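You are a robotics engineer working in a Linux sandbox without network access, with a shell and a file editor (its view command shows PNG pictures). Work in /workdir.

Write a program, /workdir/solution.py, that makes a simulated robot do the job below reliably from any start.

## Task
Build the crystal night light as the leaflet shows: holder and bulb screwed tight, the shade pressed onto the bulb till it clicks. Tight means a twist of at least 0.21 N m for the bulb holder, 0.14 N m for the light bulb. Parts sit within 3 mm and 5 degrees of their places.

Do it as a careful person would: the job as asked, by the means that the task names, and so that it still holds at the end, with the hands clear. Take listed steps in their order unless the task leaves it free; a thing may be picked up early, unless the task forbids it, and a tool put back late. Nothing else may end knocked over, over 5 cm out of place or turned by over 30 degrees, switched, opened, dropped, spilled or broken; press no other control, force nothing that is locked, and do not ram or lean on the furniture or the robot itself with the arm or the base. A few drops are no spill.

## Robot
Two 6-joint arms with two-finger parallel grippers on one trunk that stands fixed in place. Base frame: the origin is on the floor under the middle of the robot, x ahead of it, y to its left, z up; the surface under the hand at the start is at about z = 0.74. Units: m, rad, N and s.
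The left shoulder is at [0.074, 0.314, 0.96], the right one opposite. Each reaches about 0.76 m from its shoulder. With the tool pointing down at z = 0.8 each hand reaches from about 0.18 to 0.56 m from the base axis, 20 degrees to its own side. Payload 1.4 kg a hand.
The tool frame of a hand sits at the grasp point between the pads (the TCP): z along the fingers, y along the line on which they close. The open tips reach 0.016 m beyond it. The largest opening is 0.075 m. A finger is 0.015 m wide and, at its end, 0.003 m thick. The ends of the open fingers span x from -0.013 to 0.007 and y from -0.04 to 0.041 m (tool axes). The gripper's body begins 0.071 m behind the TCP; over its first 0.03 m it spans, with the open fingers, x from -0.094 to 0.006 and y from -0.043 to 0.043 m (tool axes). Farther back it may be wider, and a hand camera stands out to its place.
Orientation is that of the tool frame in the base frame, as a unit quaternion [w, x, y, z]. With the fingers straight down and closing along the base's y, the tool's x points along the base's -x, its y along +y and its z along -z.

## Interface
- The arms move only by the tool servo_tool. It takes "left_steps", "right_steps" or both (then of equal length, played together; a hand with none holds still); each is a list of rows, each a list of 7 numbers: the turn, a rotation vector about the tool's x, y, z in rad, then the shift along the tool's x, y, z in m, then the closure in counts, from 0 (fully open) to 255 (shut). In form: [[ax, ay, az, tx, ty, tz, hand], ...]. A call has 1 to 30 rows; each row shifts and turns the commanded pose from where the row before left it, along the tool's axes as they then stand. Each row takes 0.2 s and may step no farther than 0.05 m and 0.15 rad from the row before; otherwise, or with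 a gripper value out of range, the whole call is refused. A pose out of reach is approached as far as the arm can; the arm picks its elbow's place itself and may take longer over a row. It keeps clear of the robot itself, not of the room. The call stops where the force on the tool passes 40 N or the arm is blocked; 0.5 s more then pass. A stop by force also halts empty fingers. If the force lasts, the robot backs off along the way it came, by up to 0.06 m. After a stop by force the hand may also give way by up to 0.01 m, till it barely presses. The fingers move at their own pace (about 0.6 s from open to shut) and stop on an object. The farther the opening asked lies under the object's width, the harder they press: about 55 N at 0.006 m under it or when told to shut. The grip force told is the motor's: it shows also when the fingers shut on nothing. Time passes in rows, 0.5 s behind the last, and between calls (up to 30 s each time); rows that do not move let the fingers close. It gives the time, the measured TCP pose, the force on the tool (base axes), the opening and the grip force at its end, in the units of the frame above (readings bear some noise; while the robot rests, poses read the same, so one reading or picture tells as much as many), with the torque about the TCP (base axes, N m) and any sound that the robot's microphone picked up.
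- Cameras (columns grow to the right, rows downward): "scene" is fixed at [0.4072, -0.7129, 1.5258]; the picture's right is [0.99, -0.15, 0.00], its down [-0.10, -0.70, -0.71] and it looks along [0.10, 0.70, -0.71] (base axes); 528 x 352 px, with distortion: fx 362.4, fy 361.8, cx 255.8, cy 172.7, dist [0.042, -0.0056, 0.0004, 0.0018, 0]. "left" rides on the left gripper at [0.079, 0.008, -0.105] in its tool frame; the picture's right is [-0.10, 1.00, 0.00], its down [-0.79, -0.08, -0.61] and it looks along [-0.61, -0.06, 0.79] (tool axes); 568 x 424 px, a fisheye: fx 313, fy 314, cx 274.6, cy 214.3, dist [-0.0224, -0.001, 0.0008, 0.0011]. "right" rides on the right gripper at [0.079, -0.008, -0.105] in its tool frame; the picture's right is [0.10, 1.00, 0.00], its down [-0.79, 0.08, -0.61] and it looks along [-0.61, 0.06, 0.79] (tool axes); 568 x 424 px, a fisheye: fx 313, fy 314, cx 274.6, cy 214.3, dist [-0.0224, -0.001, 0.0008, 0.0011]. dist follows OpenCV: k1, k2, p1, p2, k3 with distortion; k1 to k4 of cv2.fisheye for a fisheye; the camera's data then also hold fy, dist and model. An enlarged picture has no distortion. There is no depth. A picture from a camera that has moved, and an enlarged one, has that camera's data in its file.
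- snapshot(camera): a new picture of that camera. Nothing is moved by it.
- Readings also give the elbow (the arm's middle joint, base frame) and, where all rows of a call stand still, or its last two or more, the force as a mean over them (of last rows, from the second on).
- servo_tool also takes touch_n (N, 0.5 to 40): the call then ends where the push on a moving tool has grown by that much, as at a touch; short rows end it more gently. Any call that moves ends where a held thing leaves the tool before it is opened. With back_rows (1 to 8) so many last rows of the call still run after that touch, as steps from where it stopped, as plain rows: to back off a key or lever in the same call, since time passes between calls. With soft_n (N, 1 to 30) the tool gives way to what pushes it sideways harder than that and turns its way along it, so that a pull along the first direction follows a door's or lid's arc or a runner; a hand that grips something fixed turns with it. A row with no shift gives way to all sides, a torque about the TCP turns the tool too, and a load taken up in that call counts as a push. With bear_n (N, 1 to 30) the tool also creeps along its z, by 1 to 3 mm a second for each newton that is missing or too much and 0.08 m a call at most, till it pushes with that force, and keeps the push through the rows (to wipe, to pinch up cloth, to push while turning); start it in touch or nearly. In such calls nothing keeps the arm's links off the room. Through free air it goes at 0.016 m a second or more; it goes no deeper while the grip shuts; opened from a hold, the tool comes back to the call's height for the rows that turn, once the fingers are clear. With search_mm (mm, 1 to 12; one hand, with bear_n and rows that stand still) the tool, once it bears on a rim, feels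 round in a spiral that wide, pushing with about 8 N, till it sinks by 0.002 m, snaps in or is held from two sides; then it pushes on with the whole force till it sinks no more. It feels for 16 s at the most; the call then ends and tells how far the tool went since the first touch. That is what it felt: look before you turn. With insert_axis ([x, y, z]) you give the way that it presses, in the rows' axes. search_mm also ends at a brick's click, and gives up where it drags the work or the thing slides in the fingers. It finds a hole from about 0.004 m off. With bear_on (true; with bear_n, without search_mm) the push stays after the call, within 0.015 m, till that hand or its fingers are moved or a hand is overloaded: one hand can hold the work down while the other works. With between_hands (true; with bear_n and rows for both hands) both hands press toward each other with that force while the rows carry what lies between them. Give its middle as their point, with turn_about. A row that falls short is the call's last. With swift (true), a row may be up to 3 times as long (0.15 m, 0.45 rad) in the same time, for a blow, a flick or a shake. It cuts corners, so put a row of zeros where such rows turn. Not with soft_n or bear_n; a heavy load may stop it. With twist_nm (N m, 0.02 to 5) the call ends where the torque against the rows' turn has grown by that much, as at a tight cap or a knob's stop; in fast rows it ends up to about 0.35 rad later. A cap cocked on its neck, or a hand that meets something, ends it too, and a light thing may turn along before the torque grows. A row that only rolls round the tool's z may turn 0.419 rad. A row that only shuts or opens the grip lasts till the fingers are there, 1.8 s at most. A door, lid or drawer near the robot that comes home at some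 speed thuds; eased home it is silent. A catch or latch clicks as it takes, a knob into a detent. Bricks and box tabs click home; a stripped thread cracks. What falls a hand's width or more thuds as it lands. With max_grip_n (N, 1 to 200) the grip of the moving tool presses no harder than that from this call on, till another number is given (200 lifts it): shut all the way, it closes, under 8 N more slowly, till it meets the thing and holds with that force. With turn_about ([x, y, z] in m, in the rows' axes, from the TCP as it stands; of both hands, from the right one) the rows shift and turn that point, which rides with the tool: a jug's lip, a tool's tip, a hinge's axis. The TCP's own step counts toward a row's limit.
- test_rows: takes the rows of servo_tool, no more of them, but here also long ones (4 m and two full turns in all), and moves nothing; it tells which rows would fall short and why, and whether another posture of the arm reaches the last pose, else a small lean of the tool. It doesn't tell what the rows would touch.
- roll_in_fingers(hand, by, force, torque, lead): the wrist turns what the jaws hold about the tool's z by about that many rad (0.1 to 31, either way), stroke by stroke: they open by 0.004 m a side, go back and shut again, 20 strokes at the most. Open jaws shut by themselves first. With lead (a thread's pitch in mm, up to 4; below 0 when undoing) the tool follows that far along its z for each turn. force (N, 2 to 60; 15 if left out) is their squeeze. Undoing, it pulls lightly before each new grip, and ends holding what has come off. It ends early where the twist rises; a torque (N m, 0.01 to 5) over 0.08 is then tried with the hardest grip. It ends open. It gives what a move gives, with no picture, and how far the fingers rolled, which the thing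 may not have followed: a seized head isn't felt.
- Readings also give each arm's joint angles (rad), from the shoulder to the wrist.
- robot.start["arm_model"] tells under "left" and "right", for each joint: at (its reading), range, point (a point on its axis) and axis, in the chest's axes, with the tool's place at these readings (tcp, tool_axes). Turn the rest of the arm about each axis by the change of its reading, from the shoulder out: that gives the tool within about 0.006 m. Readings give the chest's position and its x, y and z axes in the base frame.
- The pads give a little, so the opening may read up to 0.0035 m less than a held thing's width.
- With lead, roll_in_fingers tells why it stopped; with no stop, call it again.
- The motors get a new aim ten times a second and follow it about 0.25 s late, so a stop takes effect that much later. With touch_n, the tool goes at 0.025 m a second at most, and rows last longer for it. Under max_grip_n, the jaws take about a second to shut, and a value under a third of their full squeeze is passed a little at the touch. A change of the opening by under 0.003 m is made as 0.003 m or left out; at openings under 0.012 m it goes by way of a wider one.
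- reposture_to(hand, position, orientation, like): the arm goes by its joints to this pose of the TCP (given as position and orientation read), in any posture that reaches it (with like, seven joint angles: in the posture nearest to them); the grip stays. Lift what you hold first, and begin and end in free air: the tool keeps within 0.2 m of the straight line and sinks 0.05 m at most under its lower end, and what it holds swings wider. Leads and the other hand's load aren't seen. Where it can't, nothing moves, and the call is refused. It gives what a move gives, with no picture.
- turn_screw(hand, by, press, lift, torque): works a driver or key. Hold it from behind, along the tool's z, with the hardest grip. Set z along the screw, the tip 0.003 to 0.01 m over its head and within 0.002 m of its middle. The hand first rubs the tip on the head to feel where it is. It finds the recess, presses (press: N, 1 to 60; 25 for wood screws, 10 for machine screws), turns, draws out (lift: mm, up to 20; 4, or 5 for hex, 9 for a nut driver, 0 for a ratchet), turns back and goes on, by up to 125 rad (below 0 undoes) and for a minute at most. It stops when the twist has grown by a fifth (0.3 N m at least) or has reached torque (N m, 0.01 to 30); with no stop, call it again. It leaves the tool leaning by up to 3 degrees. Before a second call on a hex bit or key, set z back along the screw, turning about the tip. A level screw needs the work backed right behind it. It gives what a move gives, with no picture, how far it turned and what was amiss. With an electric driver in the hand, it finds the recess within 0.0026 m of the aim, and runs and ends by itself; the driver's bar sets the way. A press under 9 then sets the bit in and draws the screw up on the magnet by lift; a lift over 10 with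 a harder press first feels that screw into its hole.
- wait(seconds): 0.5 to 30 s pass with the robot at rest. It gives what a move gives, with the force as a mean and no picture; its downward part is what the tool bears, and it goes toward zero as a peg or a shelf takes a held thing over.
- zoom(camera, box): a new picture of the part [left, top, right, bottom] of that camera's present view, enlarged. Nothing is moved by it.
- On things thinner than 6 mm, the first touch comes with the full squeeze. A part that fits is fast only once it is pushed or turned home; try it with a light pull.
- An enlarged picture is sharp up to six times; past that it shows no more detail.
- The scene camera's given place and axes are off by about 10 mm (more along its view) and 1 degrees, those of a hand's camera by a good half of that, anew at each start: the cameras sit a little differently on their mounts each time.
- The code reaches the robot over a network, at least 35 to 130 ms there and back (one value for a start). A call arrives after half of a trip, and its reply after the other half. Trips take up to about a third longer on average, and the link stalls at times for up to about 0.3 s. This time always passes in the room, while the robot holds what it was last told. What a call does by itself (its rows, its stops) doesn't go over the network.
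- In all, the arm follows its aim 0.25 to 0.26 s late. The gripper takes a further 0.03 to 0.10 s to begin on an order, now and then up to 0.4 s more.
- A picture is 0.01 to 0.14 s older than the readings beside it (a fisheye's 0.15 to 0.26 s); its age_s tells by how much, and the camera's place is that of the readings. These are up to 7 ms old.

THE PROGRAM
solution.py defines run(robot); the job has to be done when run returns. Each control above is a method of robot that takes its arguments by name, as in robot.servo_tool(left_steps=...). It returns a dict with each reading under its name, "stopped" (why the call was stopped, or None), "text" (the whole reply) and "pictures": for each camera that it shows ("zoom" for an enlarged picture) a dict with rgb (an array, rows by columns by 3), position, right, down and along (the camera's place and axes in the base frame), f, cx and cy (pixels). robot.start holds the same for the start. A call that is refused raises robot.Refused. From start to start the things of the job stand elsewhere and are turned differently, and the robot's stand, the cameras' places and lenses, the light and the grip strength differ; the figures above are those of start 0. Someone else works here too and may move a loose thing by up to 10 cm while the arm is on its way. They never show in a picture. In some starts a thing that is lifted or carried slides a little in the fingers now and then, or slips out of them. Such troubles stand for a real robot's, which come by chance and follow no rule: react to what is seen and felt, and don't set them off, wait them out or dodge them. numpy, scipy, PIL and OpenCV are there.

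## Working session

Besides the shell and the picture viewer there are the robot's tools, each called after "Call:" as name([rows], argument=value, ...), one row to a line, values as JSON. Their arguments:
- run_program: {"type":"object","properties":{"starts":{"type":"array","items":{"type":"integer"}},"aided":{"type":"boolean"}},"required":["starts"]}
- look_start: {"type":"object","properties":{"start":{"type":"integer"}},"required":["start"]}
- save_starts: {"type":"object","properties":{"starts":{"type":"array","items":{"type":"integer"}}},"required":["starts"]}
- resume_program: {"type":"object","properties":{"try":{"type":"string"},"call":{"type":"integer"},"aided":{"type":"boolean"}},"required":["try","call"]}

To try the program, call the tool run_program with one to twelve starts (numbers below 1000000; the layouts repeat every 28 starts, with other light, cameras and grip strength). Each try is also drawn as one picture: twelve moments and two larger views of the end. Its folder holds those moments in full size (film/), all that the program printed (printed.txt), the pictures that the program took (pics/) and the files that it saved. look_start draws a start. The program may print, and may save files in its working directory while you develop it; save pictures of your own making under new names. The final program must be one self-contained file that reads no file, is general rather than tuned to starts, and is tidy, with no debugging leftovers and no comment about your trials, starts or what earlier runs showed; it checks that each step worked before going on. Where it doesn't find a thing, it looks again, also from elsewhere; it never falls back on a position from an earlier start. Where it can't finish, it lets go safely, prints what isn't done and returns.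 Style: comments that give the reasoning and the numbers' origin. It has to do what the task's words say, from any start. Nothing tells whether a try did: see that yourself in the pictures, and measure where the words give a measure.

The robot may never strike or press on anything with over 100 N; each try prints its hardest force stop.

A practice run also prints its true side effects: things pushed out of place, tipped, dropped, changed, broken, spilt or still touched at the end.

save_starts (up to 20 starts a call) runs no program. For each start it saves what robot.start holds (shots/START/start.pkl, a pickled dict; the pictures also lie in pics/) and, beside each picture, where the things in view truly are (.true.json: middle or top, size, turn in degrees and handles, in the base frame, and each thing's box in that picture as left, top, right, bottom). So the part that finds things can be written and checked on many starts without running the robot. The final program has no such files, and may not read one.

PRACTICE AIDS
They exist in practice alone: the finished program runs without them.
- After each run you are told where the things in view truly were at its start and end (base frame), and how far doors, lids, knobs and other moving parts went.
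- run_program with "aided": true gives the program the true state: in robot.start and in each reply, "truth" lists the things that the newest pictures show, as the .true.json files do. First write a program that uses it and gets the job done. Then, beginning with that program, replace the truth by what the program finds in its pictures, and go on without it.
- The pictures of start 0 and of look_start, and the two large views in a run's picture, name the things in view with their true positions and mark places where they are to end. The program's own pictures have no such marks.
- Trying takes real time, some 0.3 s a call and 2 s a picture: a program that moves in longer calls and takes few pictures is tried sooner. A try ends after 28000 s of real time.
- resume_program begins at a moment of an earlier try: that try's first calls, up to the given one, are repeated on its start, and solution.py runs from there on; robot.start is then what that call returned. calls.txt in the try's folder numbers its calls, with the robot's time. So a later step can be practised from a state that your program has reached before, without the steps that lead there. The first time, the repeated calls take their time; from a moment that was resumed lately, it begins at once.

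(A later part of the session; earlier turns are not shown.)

```bash
cd /workdir && cat src/h_hands.py src/i_build.py src/j_screw.py
```

```text
# ----------------------------------------------------------------------------------------------
# Taking things and putting them down
# ----------------------------------------------------------------------------------------------
class Grip:
    """How a part is taken: where on its axis (m), how wide it is there, how hard (N), and at
    which leans of the fingers against its axis (degrees) it can go on the lamp."""

    def __init__(self, place, width, force, leans, either_end=False, lying=0):
        self.place, self.width, self.force, self.either_end = place, width, force, either_end
        self.leans, self.lying = np.array(leans) * DEG, lying * DEG


GRIPS = {
    COLLAR: Grip(0.0, 0.034, 14, (20, 70)),
    LARGE_BALL: Grip(0.0, 0.046, 14, (20, 80), True),
    BEAD: Grip(0.001, 0.024, 12, (20, 80), True),
    SMALL_BALL: Grip(0.0, 0.037, 12, (20, 90), True),
    DISH: Grip(0.004, 0.022, 14, (20, 60)),
    SLEEVE: Grip(0.004, 0.022, 12, (20, 110), True, lying=90),
    HOLDER: Grip(0.003, 0.030, 15, (25, 100), lying=90),
    BULB: Grip(0.0142, 0.0418, 12, (25, 100), lying=72),
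    SHADE: Grip(0.040, 0.0145, 30, (40, 70)),
    FOOT: Grip(0.06, 0.010, 50, (20, 90)),
}
ANY_LEAN = np.array([-130, 131]) * DEG
# Where on the pads (x, z) the part may sit, from the safest place to the corner of the fingers.
SEATS = np.array([(-2, 0, 4), (-1, 0, 8), (0, 0, 10), (0.8, 0, 11.5), (1.4, 0, 12.5), (2, 0, 13.4)]) * 1e-3


class Grasp:
    def __init__(self, p, rot, opening, hold, cost, seat):
        self.p, self.rot, self.opening, self.hold, self.cost = p, rot, opening, hold, cost
        self.kind = (round(lean_of(hold.axis) / DEG), seat)  # grasps of one kind hold the part alike


def lean_of(axis):
    """Angle between a part's axis (tool axes) and the fingers, positive away from the camera."""
    return np.arctan2(-axis[..., 0], -axis[..., 2])


def upright(hold, centre, yaw):
    """Tool pose with that heading that holds the part upright at centre."""
    rot = attitude(yaw, lean_of(hold.axis))
    rot = swing(rot @ hold.axis, UP) @ rot
    return centre - rot @ hold.centre, rot


class Hands(Finder):
    def grasps(self, arm, thing, leans):
        """The ways to take a thing at such leans that are in reach and clear of the rest, cheapest first."""
        shape, grip = thing.shape, GRIPS[thing.shape]
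        opening = min(WIDEST, grip.width + 0.014)
        ends = [thing.axis, -thing.axis] if grip.either_end else [thing.axis]
        yaws = np.array([turn(UP * a) for a in np.arange(0, 360, 10) * DEG])
        local = (yaws[:, None] @ np.array([attitude(0, a) for a in np.arange(*leans, 5 * DEG)])).reshape(-1, 3, 3)
        rot = np.concatenate([np.c_[np.array(across(a)).T, a] @ local for a in ends])
        axis = np.repeat(ends, len(local), 0)
        keep = (rot[:, 2, 2] < 0.05) & (np.abs(rot[:, 2, 1]) < 0.3) & (joint_room(arm.cal.joints(thing.centre, rot)) > -0.1)
        i, k = np.repeat(np.flatnonzero(keep), len(SEATS)), np.tile(np.arange(len(SEATS)), keep.sum())
        rot, axis = rot[i], axis[i]
        p = thing.centre + axis * grip.place - np.einsum("nij,nj->ni", rot, SEATS[k])
        q = arm.cal.joints(p, rot)
        room = np.minimum(joint_room(q), joint_room(arm.cal.joints(p + 0.045 * UP, rot)))
        rot, axis, p, q, room, k = (a[room > 0.08] for a in (rot, axis, p, q, room, k))
        if not len(q):
            return []
        centres, radii = arm.spheres(q, opening, load=False)
        tips = np.r_[TIPS, np.zeros(len(radii) - len(TIPS), bool)]
        floor = self.room.floor_distance(centres) - radii
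        others = self.room.distance(centres, [shape]) - radii
        itself = (thing.distance(centres) - radii).min(1)
        low, near, far = floor[:, tips].min(1), others[:, tips].min(1), np.minimum(floor, others)[:, ~tips].min(1)
        ok = (low > 0.0008) & (near > 0.001) & (far > 0.004) & (itself > 0.001)
        cost = (0.25 * k + np.clip(0.0025 - low, 0, 1) * 300 + np.clip(0.006 - near, 0, 1) * 400
                + np.clip(0.02 - far, 0, 1) * 100 + np.clip(0.4 - room, 0, 1) * 4 + 4 * np.abs(rot[:, 2, 1])
                + 0.3 * np.abs(q[:, 5]))
        return [Grasp(p[n], rot[n], opening, Hold(thing, rot[n].T @ (thing.centre - p[n]), rot[n].T @ axis[n]), cost[n], k[n])
                for n in np.argsort(cost) if ok[n]]

    def take(self, arm, grasp):
        """Goes over the thing, looks at it on the way down, grips it and lifts it."""
        thing, rot = grasp.hold.thing, grasp.rot
        arm.closure = closure_for(grasp.opening)
        arm.travel(arm.reach(grasp.p + 0.045 * UP, rot), rest=2)
        sign = np.sign(thing.axis @ rot @ grasp.hold.axis)
        for height, doubt in ((0.016, 0.01), (0.004, 0.004)):
            self.measure(arm, thing, doubt)
            arm.line(thing.centre - rot @ grasp.hold.centre + height * UP, rot, 0.012)
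        self.measure(arm, thing, 0.003)
        p = thing.centre - rot @ grasp.hold.centre
        n = arm.nudges
        self.say("at grasp", arm.settle(p, rot, grasp.hold.centre, 0.0012, 0.0009, 0.035), arm.nudges - n, (arm.pose()[0] - p) * 1000)
        arm.grip(0, GRIPS[thing.shape].force)
        p, rot = arm.pose()
        centre = rot.T @ (thing.centre - p)
        arm.held, thing.mark = Hold(thing, centre * [1, 0, 1], unit(rot.T @ thing.axis * sign * [1, 0, 1])), None
        self.say("gripped", arm.opening, arm.reply[arm.side + "_grasp_force"], centre * 1000, grasp.hold.centre * 1000)
        arm.line(p + 0.04 * UP, rot, rest=2)
        self.check_hold(arm)

    def let_go(self, arm):
        hold, (p, rot) = arm.held, arm.pose()
        hold.thing.centre, hold.thing.axis = p + rot @ hold.centre, rot @ hold.axis
        arm.grip(min(WIDEST, GRIPS[hold.thing.shape].width + 0.014))
        arm.held = None

    def free_spots(self, arm, thing):
        """Level places with room round them, those that suit the arm and lie near the thing first."""
        x, y = np.meshgrid(np.arange(0.26, 0.56, 0.02), np.arange(-0.5, 0.5, 0.02))
        spots = np.c_[x.ravel(), y.ravel(), [TABLE + 0.012] * x.size]
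        edges = np.min([np.ones(len(spots))] + [np.abs(b.outside(spots)) for b in self.room.boards], 0)
        space = self.room.distance(spots, [thing.shape]) - thing.shape.reach
        out = np.hypot(spots[:, 0] - 0.06, spots[:, 1] - 0.3 * MIRROR[arm.side][1])
        cost = (10 * np.abs(out - 0.37) + 60 * np.clip(0.05 - space, 0, 1) + 10 * np.clip(0.12 - np.abs(spots[:, 1]), 0, 1)
                + 2 * np.linalg.norm(flat(thing.centre) - spots * [1, 1, 0], axis=1))
        found = []
        for n in np.argsort(cost):
            if edges[n] > thing.shape.reach + 0.005 and space[n] > 0.02 and all(norm(spots[n] - s) > 0.06 for s in found):
                found.append(spots[n])
        return [np.r_[s[:2], self.room.level(s)] for s in found[:4]]

    def plan_shift(self, user, thing):
        """A grasp and a place to put the thing down, after which the user arm can take it for the lamp."""
        shape, grip = thing.shape, GRIPS[thing.shape]
        fallback = None
        for arm in (user, user.other):
            picks = {g.kind: g for g in reversed(self.grasps(arm, thing, ANY_LEAN))}
            if not picks:
                continue
            # It ends standing if it can, or else lying with its top as far from the robot as the wrist allows.
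            tilt = grip.lying or np.arccos(abs(thing.axis[2]))
            ways = [(0.0, 0.0)] * (shape is not BULB) + [(tilt, a * DEG) for a in (0, 50, -50, 85, -85, 110, -110) if tilt > 0.3]
            for tilt, azimuth in ways:
                for spot in self.free_spots(user, thing):
                    axis = leaning(tilt, user.heading(spot) + azimuth)
                    there = Thing(shape, spot + shape.depth(axis) * UP, axis)
                    pairs = [(picks[g.kind], g) for g in self.grasps(arm, there, ANY_LEAN) if g.kind in picks]
                    if pairs:
                        pick, drop = min(pairs, key=lambda pair: pair[0].cost + pair[1].cost)
                        then = self.grasps(user, there, grip.leans)
                        if then and then[0].cost < 1.5 and drop.cost < 2.5:
                            return arm, pick, drop
                        fallback = fallback or (arm, pick, drop)
        if not fallback:
            raise Trouble("there is no way to take the %s" % shape.name)
        return fallback

    def put_down(self, arm, drop):
        """Sets the thing in the hand down where that grasp would take it up."""
        hold, there = arm.held, drop.hold.thing
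        axis = drop.rot @ drop.hold.axis

        def over(height):
            rot = swing(drop.rot @ hold.axis, axis) @ drop.rot
            if angle(drop.rot @ hold.axis, axis) > 0.2:
                raise Trouble("the %s has turned in the fingers" % there.shape.name)
            return there.centre + height * UP - rot @ hold.centre, rot

        arm.travel(arm.reach(*over(0.03)), rest=2)
        self.check_hold(arm)
        arm.line(*over(0.006), 0.012)
        arm.settle(*over(0.0), hold.centre, 0.004, 0.001, 0.03, 4)
        self.let_go(arm)
        p, rot = arm.pose()
        arm.line(p + 0.045 * UP, rot, rest=2)
        self.measure(arm, hold.thing, 0.015)


# ----------------------------------------------------------------------------------------------
# Building the lamp
# ----------------------------------------------------------------------------------------------
def seat_height(shape):
    """Height of a part's middle over the table in the finished lamp."""
    return DOME + sum(s.top - s.bottom for s in STACK[:STACK.index(shape)]) - shape.bottom


def pivoted(hold, by):
    return Hold(hold.thing, hold.centre, turn([0, by, 0]) @ hold.axis)


def pivot_needed(hold, depth):
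    """How far the hand has to lean over so that a rod that deep through the part misses the gripper."""
    for by in np.arange(0, 60, 1) * DEG:
        rod = hold.centre + np.linspace(0, depth, 30)[:, None] * pivoted(hold, by).axis
        if np.min(np.linalg.norm(rod[:, None] - BODY[:, :3], axis=2) - BODY[:, 3]) > 0.015:
            return by
    return by


class Builder(Hands):
    def way_down(self, arm, hold):
        """The heading at which a part goes down the rod best, and how far over its seat it must be let go."""
        shape, foot = hold.thing.shape, self.room.things[FOOT].centre
        seat = seat_height(shape)
        late = pivoted(hold, pivot_needed(hold, ROD_TOP - seat))
        gaps, best = np.array([0.002, 0.012, 0.022, 0.035]), (np.inf, 0, 0)
        before, arm.held = arm.held, Hold(hold.thing, np.zeros(3), UP)
        for yaw in arm.heading(foot) + np.arange(-70, 71, 10) * DEG:
            top = arm.cal.joints(*upright(hold, foot + (ROD_TOP + 0.025 - shape.bottom) * UP, yaw))
            p, rot = upright(late, foot + seat * UP, yaw)
            q = arm.cal.joints(p + gaps[:, None] * UP, np.array([rot] * len(gaps)))
            room = min(joint_room(top), joint_room(q).min())
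            if room > 0.06:
                clear = arm.clearance(q, GRIPS[shape].width + 0.014, [FOOT] + STACK[:STACK.index(shape)], load=False)
                cost = np.where(clear > 0.005, gaps * 60 + np.clip(0.02 - clear, 0, 1) * 50, np.inf)
                cost += np.clip(0.35 - room, 0, 1) * 4 + 0.5 * abs(yaw - arm.heading(foot))
                best = min(best, (cost.min(), yaw, gaps[cost.argmin()]))
        arm.held = before
        return best

    def thread(self, arm):
        """Slips the part in the hand over the rod and guides it down to its seat."""
        hold, foot = arm.held, self.room.things[FOOT]
        shape = hold.thing.shape
        cost, yaw, gap = self.way_down(arm, hold)
        self.say("way", cost, (yaw - arm.heading(foot.centre)) / DEG, gap)
        tip = foot.centre + ROD_TOP * UP

        def over(height):
            return upright(hold, tip + (height - shape.bottom) * UP, yaw)

        arm.travel(arm.reach(*over(0.025)), rest=2)
        self.check_hold(arm)
        tip = self.find_rod(arm, tip, 0.01)
        arm.line(*over(0.014), 0.012)
        arm.settle(*over(0.012), hold.centre, 0.0015, 0.003)
        self.check_hold(arm, 0.003)
        tip = self.find_rod(arm, tip, 0.003)
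        for height in (0.005, -0.004):
            n = arm.nudges
            self.say("  step", height, arm.settle(*over(height), hold.centre + shape.bottom * hold.axis, 0.0008, 0.002, 0.04), arm.nudges - n, (arm.pose()[0] + arm.pose()[1] @ (hold.centre + shape.bottom * hold.axis) - tip - height * UP) * 1000)
        self.truth(shape, FOOT)
        seat = seat_height(shape) + gap - ROD_TOP + shape.bottom
        by = pivot_needed(hold, ROD_TOP - seat_height(shape))
        for height in (-0.015, max(seat, shape.bottom - 0.05)):
            arm.line(*over(height), 0.008)
            self.say("  down", height, (arm.pose()[0] - over(height)[0]) * 1000, arm.reply[arm.side + "_contact_force"])
        self.check_hold(arm, 0.003)
        if by:
            arm.grip(0, 6)
            hold.axis = pivoted(hold, by).axis
            arm.line(*over(height), 0.02, hold.centre, swing_step=0.05)
            self.say("  pivot", by / DEG, (arm.pose()[0] - over(height)[0]) * 1000, arm.opening)
            self.check_hold(arm)
            self.truth(shape, FOOT)
        arm.line(*over(seat), 0.012)
        self.say("  seat", (arm.pose()[0] - over(seat)[0]) * 1000, arm.reply[arm.side + "_contact_force"], arm.opening)
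        self.let_go(arm)
        hold.thing.centre, hold.thing.axis = tip + (seat_height(shape) - ROD_TOP) * UP, UP
        p, rot = arm.pose()
        arm.line(p - (shape.radius + 0.022) * unit(flat(rot[:, 2])) + 0.012 * UP, rot, rest=2)
        self.measure(arm, hold.thing)
        self.truth(shape, FOOT)


# ----------------------------------------------------------------------------------------------
# Screwing and pressing
# ----------------------------------------------------------------------------------------------
class Thread:
    """A part that screws on: what it goes onto, the height of its middle over the table when it is
    home and when it is only set on (m), and the twist that it gets (N m)."""

    def __init__(self, onto, home, loose, twist):
        self.onto, self.home, self.loose, self.twist = onto, home, loose, twist


THREADS = {HOLDER: Thread(SLEEVE, 0.202, 0.208, 0.36), BULB: Thread(HOLDER, 0.240, 0.248, 0.26)}
PITCH = 0.0015


class Fitter(Builder):
    def steady(self):
        """The left hand takes hold of the large ball, since the lamp spins at half the twist needed."""
        arm, ball = self.left, self.room.things[LARGE_BALL]
        options = []
        for lean in np.arange(58, 75, 2) * DEG:
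            for yaw in arm.heading(ball.centre) + np.arange(-60, 61, 10) * DEG:
                for k, seat in enumerate(SEATS):
                    p, rot = upright(Hold(ball, seat, attitude(0, lean).T @ UP), ball.centre, yaw)
                    back = -unit(flat(rot[:, 2]))
                    q = arm.cal.joints(p + np.outer([0, 0.02, 0.045], back), np.array([rot] * 3))
                    if joint_room(q).min() > 0.08:
                        gap = arm.clearance(q, 0.062, [LARGE_BALL]).min()
                        options.append((gap - 0.0004 * k - 0.001 * abs(yaw - arm.heading(ball.centre)), gap, rot, seat, back))
        _, gap, rot, seat, back = max(options, key=lambda o: o[0])
        self.say("steady", gap, lean_of(rot.T @ UP) / DEG, seat * 1000)
        arm.closure = closure_for(0.062)
        arm.travel(arm.reach(ball.centre - rot @ seat + 0.045 * back + 0.006 * UP, rot), rest=2)
        for away, doubt in ((0.022, 0.012), (0, 0.005)):
            self.measure(arm, ball, doubt, 0.4)
            arm.line(ball.centre - rot @ seat + away * (back + 0.1 * UP), rot, 0.012)
        arm.settle(ball.centre - rot @ seat, rot, seat, 0.0015, 0.0015, tries=4)
        arm.grip(0, 22)
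        self.say("steadied", arm.opening)

    def release_lamp(self):
        arm = self.left
        arm.grip(0.062)
        p, rot = arm.pose()
        arm.line(p - 0.045 * unit(flat(rot[:, 2])) + 0.006 * UP, rot)

    def sweep(self, arm, hold, centre):
        """The headings between which the hand can turn a part there, from the left to the right."""
        yaws = arm.heading(centre) + np.arange(-75, 76, 5) * DEG
        p, rot = (np.array(a) for a in zip(*[upright(hold, centre, yaw) for yaw in yaws]))
        q = arm.cal.joints(p, rot)
        # With its fifth joint nearly straight the wrist has to whip round, and the hand strays.
        ok = (joint_room(q) > 0.07) & (np.abs(q[:, 4] - np.pi / 2) < 1.1)
        ok[ok] = arm.clearance(q[ok], 0.06, list(SOLIDS), load=False) > 0.005
        runs = np.split(np.arange(len(yaws)), np.flatnonzero(~ok))
        run = max((r[ok[r]] for r in runs), key=len)
        return (yaws[run[-1]], yaws[run[0]]) if len(run) else (0, 0)

    def set_on(self, arm):
        """Sets the part in the hand onto its thread and gives it a first turn."""
        hold = arm.held
        shape = hold.thing.shape
        thread = THREADS[shape]
        below = self.room.things[thread.onto]
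        rise = thread.loose - (below.centre[2] - self.room.things[FOOT].centre[2])

        def over(height, yaw=None):
            return upright(hold, below.centre + (rise + height) * UP, first if yaw is None else yaw)

        (first, last), (high, _) = (self.sweep(arm, hold, below.centre + (rise + h) * UP) for h in (0, 0.024))
        first = min(first, high, arm.heading(below.centre) + 35 * DEG)
        last = max(last, first - 70 * DEG)
        self.say("set_on", lean_of(hold.axis) / DEG, first / DEG, last / DEG, rise)
        arm.travel(arm.reach(*over(0.024)), rest=2)
        end = hold.centre + shape.bottom * hold.axis
        for height, doubt, level in ((0.016, 0.012, 0.0015), (0.009, 0.003, 0.0008)):
            self.check_hold(arm, 0.004)
            self.measure(arm, below, doubt, 0.4, upright=True)
            end = hold.centre + shape.bottom * hold.axis
            arm.line(*over(height), 0.012)
            self.say("  step", arm.settle(*over(height), end, level, 0.002, 0.02))
        self.peek(arm, "over", below.centre + 0.025 * UP, 0.04)
        self.say("  step", arm.settle(*over(0.004), end, 0.0008, 0.0015, 0.02, 5))
        arm.line(*over(-0.004), 0.004, rest=2)
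        self.say("  on", (arm.pose()[0] - over(0)[0]) * 1000, arm.reply[arm.side + "_contact_force"])
        self.truth(shape, FOOT)
        self.peek(arm, "on", below.centre + 0.025 * UP, 0.04)
        ok = arm.line(*over(-0.003, last), 0.03, hold.centre, swing_step=0.1, twist_nm=0.12)
        self.say("  turned", ok, (arm.pose()[0] - over(0, last)[0]) * 1000)
        self.truth(shape, FOOT)
        self.let_go(arm)
        hold.thing.axis = UP
        p, rot = arm.pose()
        arm.line(p + 0.03 * UP, rot, rest=2)
        self.truth(shape, FOOT)

    def screw(self, arm, thing):
        """Turns a part that sits on its thread, stroke by stroke, till it is home; then tightens it."""
        shape, grip = thing.shape, GRIPS[thing.shape]
        thread, seat = THREADS[shape], np.array([0, 0, 0.007])
        options = []
        for lean in np.arange(25, 66, 5) * DEG:
            axis = attitude(0, lean).T @ UP
            hold = Hold(thing, seat - grip.place * axis, axis)
            first, last = self.sweep(arm, hold, thing.centre)
            if joint_room(arm.cal.joints(*upright(hold, thing.centre + 0.03 * UP, (first + last) / 2))) > 0.05:
                options.append((first - last - 0.5 * lean, first, last, hold))
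        _, first, last, hold = max(options, key=lambda o: o[0])
        middle = (first + last) / 2
        self.say("screw", lean_of(hold.axis) / DEG, (first - last) / DEG)
        opening = closure_for(grip.width + 0.018)

        def stroke(start, end, force, twist, pace):
            """Swings back with open fingers, grips and turns; tells whether the twist stopped it."""
            arm.closure = opening
            arm.line(*upright(hold, thing.centre, start), 0.04, hold.centre, pause=1)
            arm.closure = 255
            sink = PITCH * (start - end) / (2 * np.pi) + 0.001
            done = arm.line(*upright(hold, thing.centre - sink * UP, end), 0.04, hold.centre, swing_step=pace, pause=1,
                            rest=0, max_grip_n=force, twist_nm=twist)
            p, rot = arm.pose()
            self.say("  stroke", done, (start - np.arctan2(-rot[1, 0], -rot[0, 0])) / DEG, (p + rot @ hold.centre - thing.centre) * 1000, arm.reply["right_torque"][2], rotvec(arm.cal.tool(arm.command)[1] @ rot.T)[2], self.extra(arm))
            self.truth(shape, FOOT, HOLDER)
            return not done

        def look():
            arm.closure = opening
            arm.line(*upright(hold, thing.centre, first), 0.04, hold.centre, pause=1, rest=2)
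            self.measure(arm, thing, 0.005, upright=True)

        arm.closure = opening
        arm.travel(arm.reach(*upright(hold, thing.centre + 0.03 * UP, middle)), rest=2)
        self.measure(arm, thing, 0.008, upright=True)
        arm.line(*upright(hold, thing.centre, middle), 0.015)
        for n in range(24):
            if n % 4 == 0:
                look()
            if stroke(first, last, grip.force, 0.5 * thread.twist, 0.14):
                break
        self.save("seated")
        for twist in self.twists:
            stroke(middle + 0.4, middle - 0.5, self.force, twist, 0.04)
        arm.closure = opening
        arm.line(*upright(hold, thing.centre + 0.035 * UP, middle), 0.03, hold.centre, pause=1, rest=2)
        self.measure(arm, thing, 0.005, upright=True)
```

```bash
cd /workdir && cat src/x2.py src/e6.py src/e18.py src/e20.py t23.py mont.py
```

```text
# ---- development harness ----
import pickle,time,traceback
np.set_printoptions(precision=2,suppress=True,linewidth=200)
F=open('log.txt','w');IMS=[];DATA=[]
SH={s.name:s for s in [COLLAR,LARGE_BALL,BEAD,SMALL_BALL,DISH,SLEEVE,HOLDER,BULB,FOOT,SHADE]}
def axes_all(tilts,step=20):
    return [leaning(t*DEG,a) for t in tilts for a in np.arange(0,2*np.pi,2*np.pi/max(1,int(360*np.sin(t*DEG)/step)))]
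def fmt(w): return '%.4g'%w if isinstance(w,(float,np.floating)) else str(w)
class Dev(Fitter):
    def now(s): return max(s.left.reply['time'],s.right.reply['time'])
    def say(s,*w): print('%.0f'%s.now(),*map(fmt,w),file=F,flush=True)
    def truth(s,*shapes):
        r=max((s.left.reply,s.right.reply),key=lambda r:r['time'])
        s.say('   TRUTH',*['%s %s t%d y%d;'%(t['name'][-6:],t['centre'],t['tilt'],t['yaw']) for t in r.get('truth',[]) if SH.get(t['name']) in shapes])
    def show(s,v,fits,*w,quiet=False):
        n=len(IMS);quiet or s.say('#%d'%n,*[f.shape.name[-6:]+' %.2f/%.2f'%(f.score,f.shown) for f in fits[:3]],*w)
        im=np.clip(v.rgb,0,255).astype(np.uint8).copy()
        DATA.append((n,w[0] if w else '',cv2.imencode('.png',im)[1],dict(f=v.f,c=v.c,k=v.k,eye=v.eye,axes=v.axes,q=v.q,tool=v.tool,opening=v.opening),[(f.shape.name,f.centre,f.axis,f.score) for f in fits]))
        for f,col in zip(fits,[(255,0,0),(0,255,0),(0,255,255),(255,0,255)]*9):
            for p in v.lines(f.shape,f.centre,f.axis,7/v.scale(f.centre))[3]:
                if np.abs(p).max()<5000: cv2.circle(im,tuple(int(x) for x in np.round(p*16)),14,col,-1,cv2.LINE_AA,4)
        cv2.putText(im,'%d %s %s'%(n,w[0] if w else '',' '.join('%.2f'%f.score for f in fits[:3])),(5,24),0,.8,(255,255,0),2,cv2.LINE_AA)
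        cv2.imwrite('d%03d.jpg'%n,im[...,::-1]);IMS.append(n)
    def peek(s,arm,tag,c=None,r=.06): s.show(arm.snapshot() if c is None else arm.zoom(c,r),[],tag)
    def from_truth(s):
        T={t['name']:t for t in s.robot.start['truth']};s.T=T
        for n,t in sorted(T.items(),key=lambda x:'board' not in x[0]):
            c=np.array(t['centre'])
            if 'board' in n: s.room.boards.append(Box([*c[:2],.744],[.12,.13,.004],t['yaw']*DEG))
            if n in SH:
                if SH[n] is FOOT:c[2]=TABLE
                th=Thing(SH[n],c,UP);th.tilt=t['tilt'] if 4<t['tilt']<170 else 0
                if th.tilt: th.axis=leaning(th.tilt*DEG,0)
                s.new_mark(th);s.room.things[SH[n]]=th
    def dev_survey(s,arm):
        m=MIRROR[arm.side];views=[];known=set();foot=s.room.things[FOOT]
        mine=[t for t in s.room.things.values() if t.shape is FOOT or (t.shape in STACK)==(arm.side=='left')]
        for i,(x,y,z,yaw,lean) in enumerate([(.26,.3,.99,0,0),(.42,.3,.98,0,5),(.38,.25,.98,70,0),(.36,.38,.98,-80,0),(.32,.15,.99,-45,10),(.3,.3,.9,-25,25),(.36,.36,.88,-60,35)]):
            try: arm.travel(arm.reach(np.array([x,y,z])*m,attitude(yaw*DEG*m[1],lean*DEG)),rest=2)
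            except Trouble as e: s.say('skip',i,e);continue
            v=arm.snapshot();views.append(v);fits=[]
            for t in mine:
                if not v.usable(v.project(t.centre)) or v.covered(t.centre): continue
                A=axes_all([t.tilt],15) if t.tilt and t.shape not in known else [t.axis]
                f=s.match(v,t.shape,t.centre,A,.035 if i<2 else .015,.15)
                if f.score>.5 and f.shown>.6:
                    if t.tilt and t.shape not in known:
                        z=arm.zoom(f.centre,t.shape.reach*1.5);g=s.match(z,t.shape,f.centre,axes_all([t.tilt],8),.008);s.show(z,[g],'tilt');t.axis=g.axis;known.add(t.shape)
                    arm.cal.note(v,f,t.mark);fits.append(f)
            s.show(v,fits,'survey',quiet=True)
            if not arm.cal.tips: s.find_fingertips(arm)
            if arm.cal.sightings:
                P=arm.cal.solve()
                for t in mine: t.centre=P.get(t.mark,t.centre)
        s.say(arm.cal.x[:6]/DEG,arm.cal.x[6:12]*1000,arm.cal.x[12:]/DEG)
        for t in mine:
            s.say(t.shape.name,(t.centre-s.T[t.shape.name]['centre'])*1000+[0,0,98*(t.shape is FOOT)])
            if t.shape is not FOOT: t.centre[2]=s.T[t.shape.name]['centre'][2]
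    def extra(s,arm):
        return [k+':'+str(v)[:200] for k,v in arm.reply.items() if not k.startswith(('left_','right_','chest')) and k not in ('text','time','truth','pictures') and v not in (None,{}) and 'allow' not in k and not k.startswith('stopped')]
    def retruth(s):
        for t in s.robot.snapshot(camera='scene')['truth']:
            th=s.room.things.get(SH.get(t['name']))
            if th and th.mark and norm(flat(th.centre-t['centre']))>.012:
                s.say('MOVED',t['name']);th.centre[:2]=t['centre'][:2];s.new_mark(th)
    def save(s,name='state'):
        pickle.dump(([(t.shape.name,t.centre,t.axis,t.mark) for t in s.room.things.values()],[(b.centre,b.half,b.axes) for b in s.room.boards],
          [(a.cal.__dict__,a.command,a.closure,a.q,a.held and (a.held.thing.shape.name,a.held.centre,a.held.axis)) for a in (s.left,s.right)],s.marks),open(name+'.pkl','wb'))
    def restore(s,path):
        T,B,A,s.marks=pickle.load(open('/workdir/runs/'+path+'.pkl','rb'))
        for n,c,a,m in T: s.room.things[SH[n]]=Thing(SH[n],c,a);s.room.things[SH[n]].mark=m
        for c,h,a in B: s.room.boards.append(Box(c,h));s.room.boards[-1].axes=a
        for a,(cal,c,cl,q,h) in zip((s.left,s.right),A):
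            a.cal.__dict__=cal;a.command,a.closure,a.q=c,cl,q;a.held=h and Hold(s.room.things[SH[h[0]]],h[1],h[2])
            r=s.robot.start;k=a.side+'_';a.read(s.robot.reposture_to(hand=a.side,position=list(r[k+'position']),orientation=list(r[k+'orientation']),like=list(r[k+'joint angles'])));a.command=np.delete(r[k+'joint angles'],2);s.say('resync',(a.q-q)*1000,(a.q-a.command)*1000)
    def park(s,arm):
        m=MIRROR[arm.side];arm.travel(arm.reach(np.array([.25,.52,1.0])*m,attitude(.8*m[1],.5)))
MOVES=[];_send=Arm.send
def send(s,commands,rest=1,**o):
    q0,c0=s.q,s.command;ok=_send(s,commands,rest,**o);MOVES.append(dict(side=s.side,t=s.reply['time'],q0=q0,c0=c0,q=s.q,c=s.command,n=len(commands),rest=rest,goal=getattr(s,'goal',None),ok=ok,held=s.held is not None,F=s.reply[s.side+'_contact_force'],T=s.reply[s.side+'_torque']));s.goal=None
    if not ok: print('  STOP',s.reply['text'][:300].replace('\n',' ') if not s.reply['stopped'] else s.reply['stopped'],file=F,flush=True)
    return ok
Arm.send=send;_follow=Arm.follow
def follow(s,path,*a,**o): s.goal=path[-1];return _follow(s,path,*a,**o)
Arm.follow=follow
def run(robot):
    if 'left' not in robot.start.get('pictures',{}): robot.start['pictures']={k:robot.snapshot(camera=k)['pictures'][k] for k in ('left','right')}
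    j=Dev(robot)
    try: experiment(j)
    except Exception: print(traceback.format_exc()[-1500:],file=F,flush=True)
    pickle.dump(DATA,open('data.pkl','wb'));pickle.dump(MOVES,open('moves.pkl','wb'))
def experiment(j):
    j.from_truth();L=j.left;j.park(j.right);j.dev_survey(L)
    for shape in STACK:
        j.retruth();t=j.room.things[shape];G=j.grasps(L,t,GRIPS[shape].leans)
        W={}
        for g in G:
            k=round(lean_of(g.hold.axis)/DEG)
            if k not in W: W[k]=j.way_down(L,g.hold)[0]
            g.cost+=W[k]+abs(k-45)*DEG
        g=min(G,key=lambda g:g.cost);j.say('=== grasp',shape.name,len(G),g.cost,lean_of(g.hold.axis)/DEG,g.hold.centre*1000)
        j.take(L,g)
        try: j.thread(L)
        except Lost as e:
            if e.shape is not FOOT: raise
            j.retruth();j.thread(L)
    j.park(L)
    j.retruth();R=j.right;j.dev_survey(R);j.park(R);j.save()
def jac(q,side):
    p,rot,_=forward(q,side);J=np.zeros((6,6))
    for i in range(6):
        d=np.zeros(6);d[i]=1e-5;p1,r1,_=forward(q+d,side);J[:3,i]=(p1-p)/1e-5;J[3:,i]=rotvec(r1@rot.T)/1e-5
    return J
def tr(j,name):
    r=max((j.left.reply,j.right.reply),key=lambda r:r['time'])
    return [t for t in r['truth'] if t['name']==name][0]
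def experiment(j):
    j.restore('029_start19/state');R=j.right;L=j.left;b=j.room.things[BULB];s=j.room.things[SHADE]
    GRIPS[SHADE].force=60
    bc=b.centre.copy();j.say('bulb',bc*1000)
    j.release_lamp();y=L.heading(bc)
    L.travel(L.reach(np.r_[bc[:2],1.01]-.16*leaning(np.pi/2,y),attitude(y,78*DEG)),rest=2)
    G=j.grasps(R,s,GRIPS[SHADE].leans)
    def yaw_for(h):
        o=[(min(joint_room(R.cal.joints(*upright(h,bc+z*UP,y))) for z in (.04,.1)),y) for y in R.heading(bc)+np.arange(-60,61,10)*DEG];return max(o)
    G=[g for g in G if yaw_for(g.hold)[0]>.25];g=min(G,key=lambda g:g.cost+lean_of(g.hold.axis));j.say(g.kind,yaw_for(g.hold))
    j.take(R,g)
    h=R.held;j.truth(SHADE);y=yaw_for(h)[1];over=lambda z:upright(h,bc+z*UP,y)
    R.travel(R.reach(*over(.1)),rest=2);R.settle(*over(.1),h.centre,.0015,.003,.02);j.truth(SHADE,BULB);j.peek(L,'whole');j.peek(R,'whole')
    j.check_hold(R)
    R.line(*over(.06),.012,rest=2);R.settle(*over(.06),h.centre,.0007,.003,.01);j.truth(SHADE,BULB)
    p,rot=R.pose();off=flat(np.array(tr(j,BULB.name)['centre'])-tr(j,SHADE.name)['centre']);bc[:2]=(p+rot@h.centre+off)[:2];j.say('off',off*1000)
    j.save('over')
    for z in (.05,.044,.04,.036,.033,.030,.028,.026,.024,.022):
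        e0=R.settle(*over(z),h.centre,.0008,.0012,.01,4);p,rot=R.pose();e=p+rot@h.centre-bc
        j.say('z',z,e0,e*1000,R.reply['right_contact_force'],(R.command-R.q)*1000,j.extra(R));j.truth(SHADE,BULB)
        if e[2]-z>.003: break
    j.check_hold(R)
    j.save('sat')
    p0,rot0=R.pose();goal=over(0);K=np.array([80,80,80,10,10,10.]);J=jac(R.q,'right');fix=np.zeros(6);way=J.T@[0,0,-1,0,0,0]
    base=R.q+np.clip(way*50,-1,1)*friction_lag(R.q)*.8
    for F in (2,4,7,10,13,16,20,24,28,32,36):
        p,rot=R.pose();e=np.r_[(goal[0]-p)[:2],0,rotvec(goal[1]@rot.T)];fix+=.7*np.linalg.solve(J,e)
        ok=R.send(list(np.linspace(R.command,base+fix+way*F/K,4)[1:]),rest=2);p,rot=R.pose()
        j.say('press',F,ok,(p+rot@h.centre-bc)*1000,rotvec(goal[1]@rot.T)/DEG,R.reply['right_contact_force'],R.reply['right_torque'],(R.command-R.q)*1000,j.extra(R));j.truth(SHADE,BULB)
        if not ok or 'click' in R.reply['text']: break
    j.say(R.reply['text'][:300])
    R.send(list(np.linspace(R.command,R.q,9)[1:]));j.let_go(R);j.truth(SHADE,BULB);R.line(R.pose()[0]+.025*UP);j.truth(SHADE,BULB);j.peek(L,'whole');j.save()
def experiment(j):
    pickle.dump(j.robot.snapshot(camera='scene')['truth']+j.robot.start['truth'],open('truth.pkl','wb'))
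    for arm in (j.left,j.right):
        m=MIRROR[arm.side]
        for i,(x,y,z,yaw,lean) in enumerate([(.26,.3,.99,0,0),(.42,.3,.98,0,5),(.38,.25,.98,70,0),(.36,.38,.98,-80,0),(.32,.15,.99,-45,10)]):
            arm.travel(arm.reach(np.array([x,y,z])*m,attitude(yaw*DEG*m[1],lean*DEG)),rest=2)
            j.show(arm.snapshot(),[],arm.side+' %d'%i,quiet=True)
            if i==0: j.find_fingertips(arm)
        j.park(arm)
    pickle.dump([(a.cal.mount_place,a.cal.mount_axes,a.cal.tips) for a in (j.left,j.right)],open('cal.pkl','wb'))
from dev import *
import json
def truth(n):
    T={}
    for f in glob.glob('/workdir/shots/%d/**/*.true.json'%n,recursive=True):
        d=json.load(open(f))
        for t in (d if isinstance(d,list) else d['things']): T[t['name']]=t
    return T
if __name__=='__main__':
  ims=[]
  for n in range(20):
    T=truth(n);k=280;im=np.full((int(.8*k),int(1.25*k),3),235,np.uint8)
    px=lambda p:(int((.65-p[1])*k*16),int((.9-p[0])*k*16))
    for nm,t in sorted(T.items(),key=lambda x:'board' not in x[0]):
        c=np.array(t['centre'])
        if nm in SH:
            col={'foot':(120,70,20),'llar':(90,50,0),'ball':(0,160,160),'bead':(220,170,0),'dish':(220,170,0),'eeve':(230,120,110),'lder':(0,0,0),'bulb':(255,0,255),'hade':(190,180,120)}[nm[-4:]]
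            cv2.circle(im,px(c),int(SH[nm].radius*k*16),col,-1,cv2.LINE_AA,4)
            if t['tilt']>4 and SH[nm] not in (HOLDER,):cv2.putText(im,'%d'%t['tilt'],(px(c)[0]//16+5,px(c)[1]//16),0,.33,(255,0,0),1,cv2.LINE_AA)
        else:
            R=turn(UP*t['yaw']*DEG);s=np.array(t['size'])/2
            P=np.array([px(c+R@[a*s[0],b*s[1],0]) for a,b in((1,1),(1,-1),(-1,-1),(-1,1))])
            cv2.fillConvexPoly(im,P,(130,160,210) if 'board' in nm else (200,200,200),cv2.LINE_AA,4)
    for y in(.3,-.3):
        for r in(.44,.62):cv2.circle(im,px([.06,y]),int(r*k*16),(0,150,0),1,cv2.LINE_AA,4)
    cv2.line(im,px([.171,.435]),px([.171,-.435]),(0,0,0),1,cv2.LINE_AA,4)
    cv2.putText(im,str(n),(3,14),0,.5,(0,0,0),1);im[:,-1]=0;im[-1]=0;ims.append(im)
  sheet(ims,'a.png',4)
import sys
from PIL import Image, ImageDraw
def mont(files,out,cols=2,scale=1.0,label=True):
    ims=[Image.open(f).convert('RGB') for f in files]
    w=int(max(i.width for i in ims)*scale);h=int(max(i.height for i in ims)*scale)
    rows=(len(ims)+cols-1)//cols
    M=Image.new('RGB',(w*cols,h*rows))
    for k,(i,f) in enumerate(zip(ims,files)):
        i=i.resize((int(i.width*scale),int(i.height*scale)),Image.LANCZOS)
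        if label: ImageDraw.Draw(i).text((3,3),'/'.join(f.split('/')[-3:]),fill=(255,255,0))
        M.paste(i,((k%cols)*w,(k//cols)*h))
    M.save(out)
if __name__=='__main__':
    mont(sys.argv[4:],sys.argv[1],int(sys.argv[2]),float(sys.argv[3]))
```

```bash
cd /workdir && python3 t23.py && ls shots/3 shots/3/pics && python3 mont.py v/b.png 2 1 runs/036_start28/d000.jpg runs/036_start28/d003.jpg runs/036_start28/d007.jpg runs/036_start28/d010.jpg; ls runs/036_start28
```

```text
shots/3:
pics
start.pkl

shots/3/pics:
000_left.json
000_left.png
000_left.true.json
000_right.json
000_right.png
000_right.true.json
000_scene.json
000_scene.png
000_scene.true.json
cal.pkl
calls.txt
d000.jpg
d001.jpg
d002.jpg
d003.jpg
d004.jpg
d005.jpg
d006.jpg
d007.jpg
d008.jpg
d009.jpg
d010.jpg
d011.jpg
d012.jpg
d013.jpg
data.pkl
film
film.png
log.txt
moves.pkl
pics
printed.txt
solution.py
truth.pkl
```

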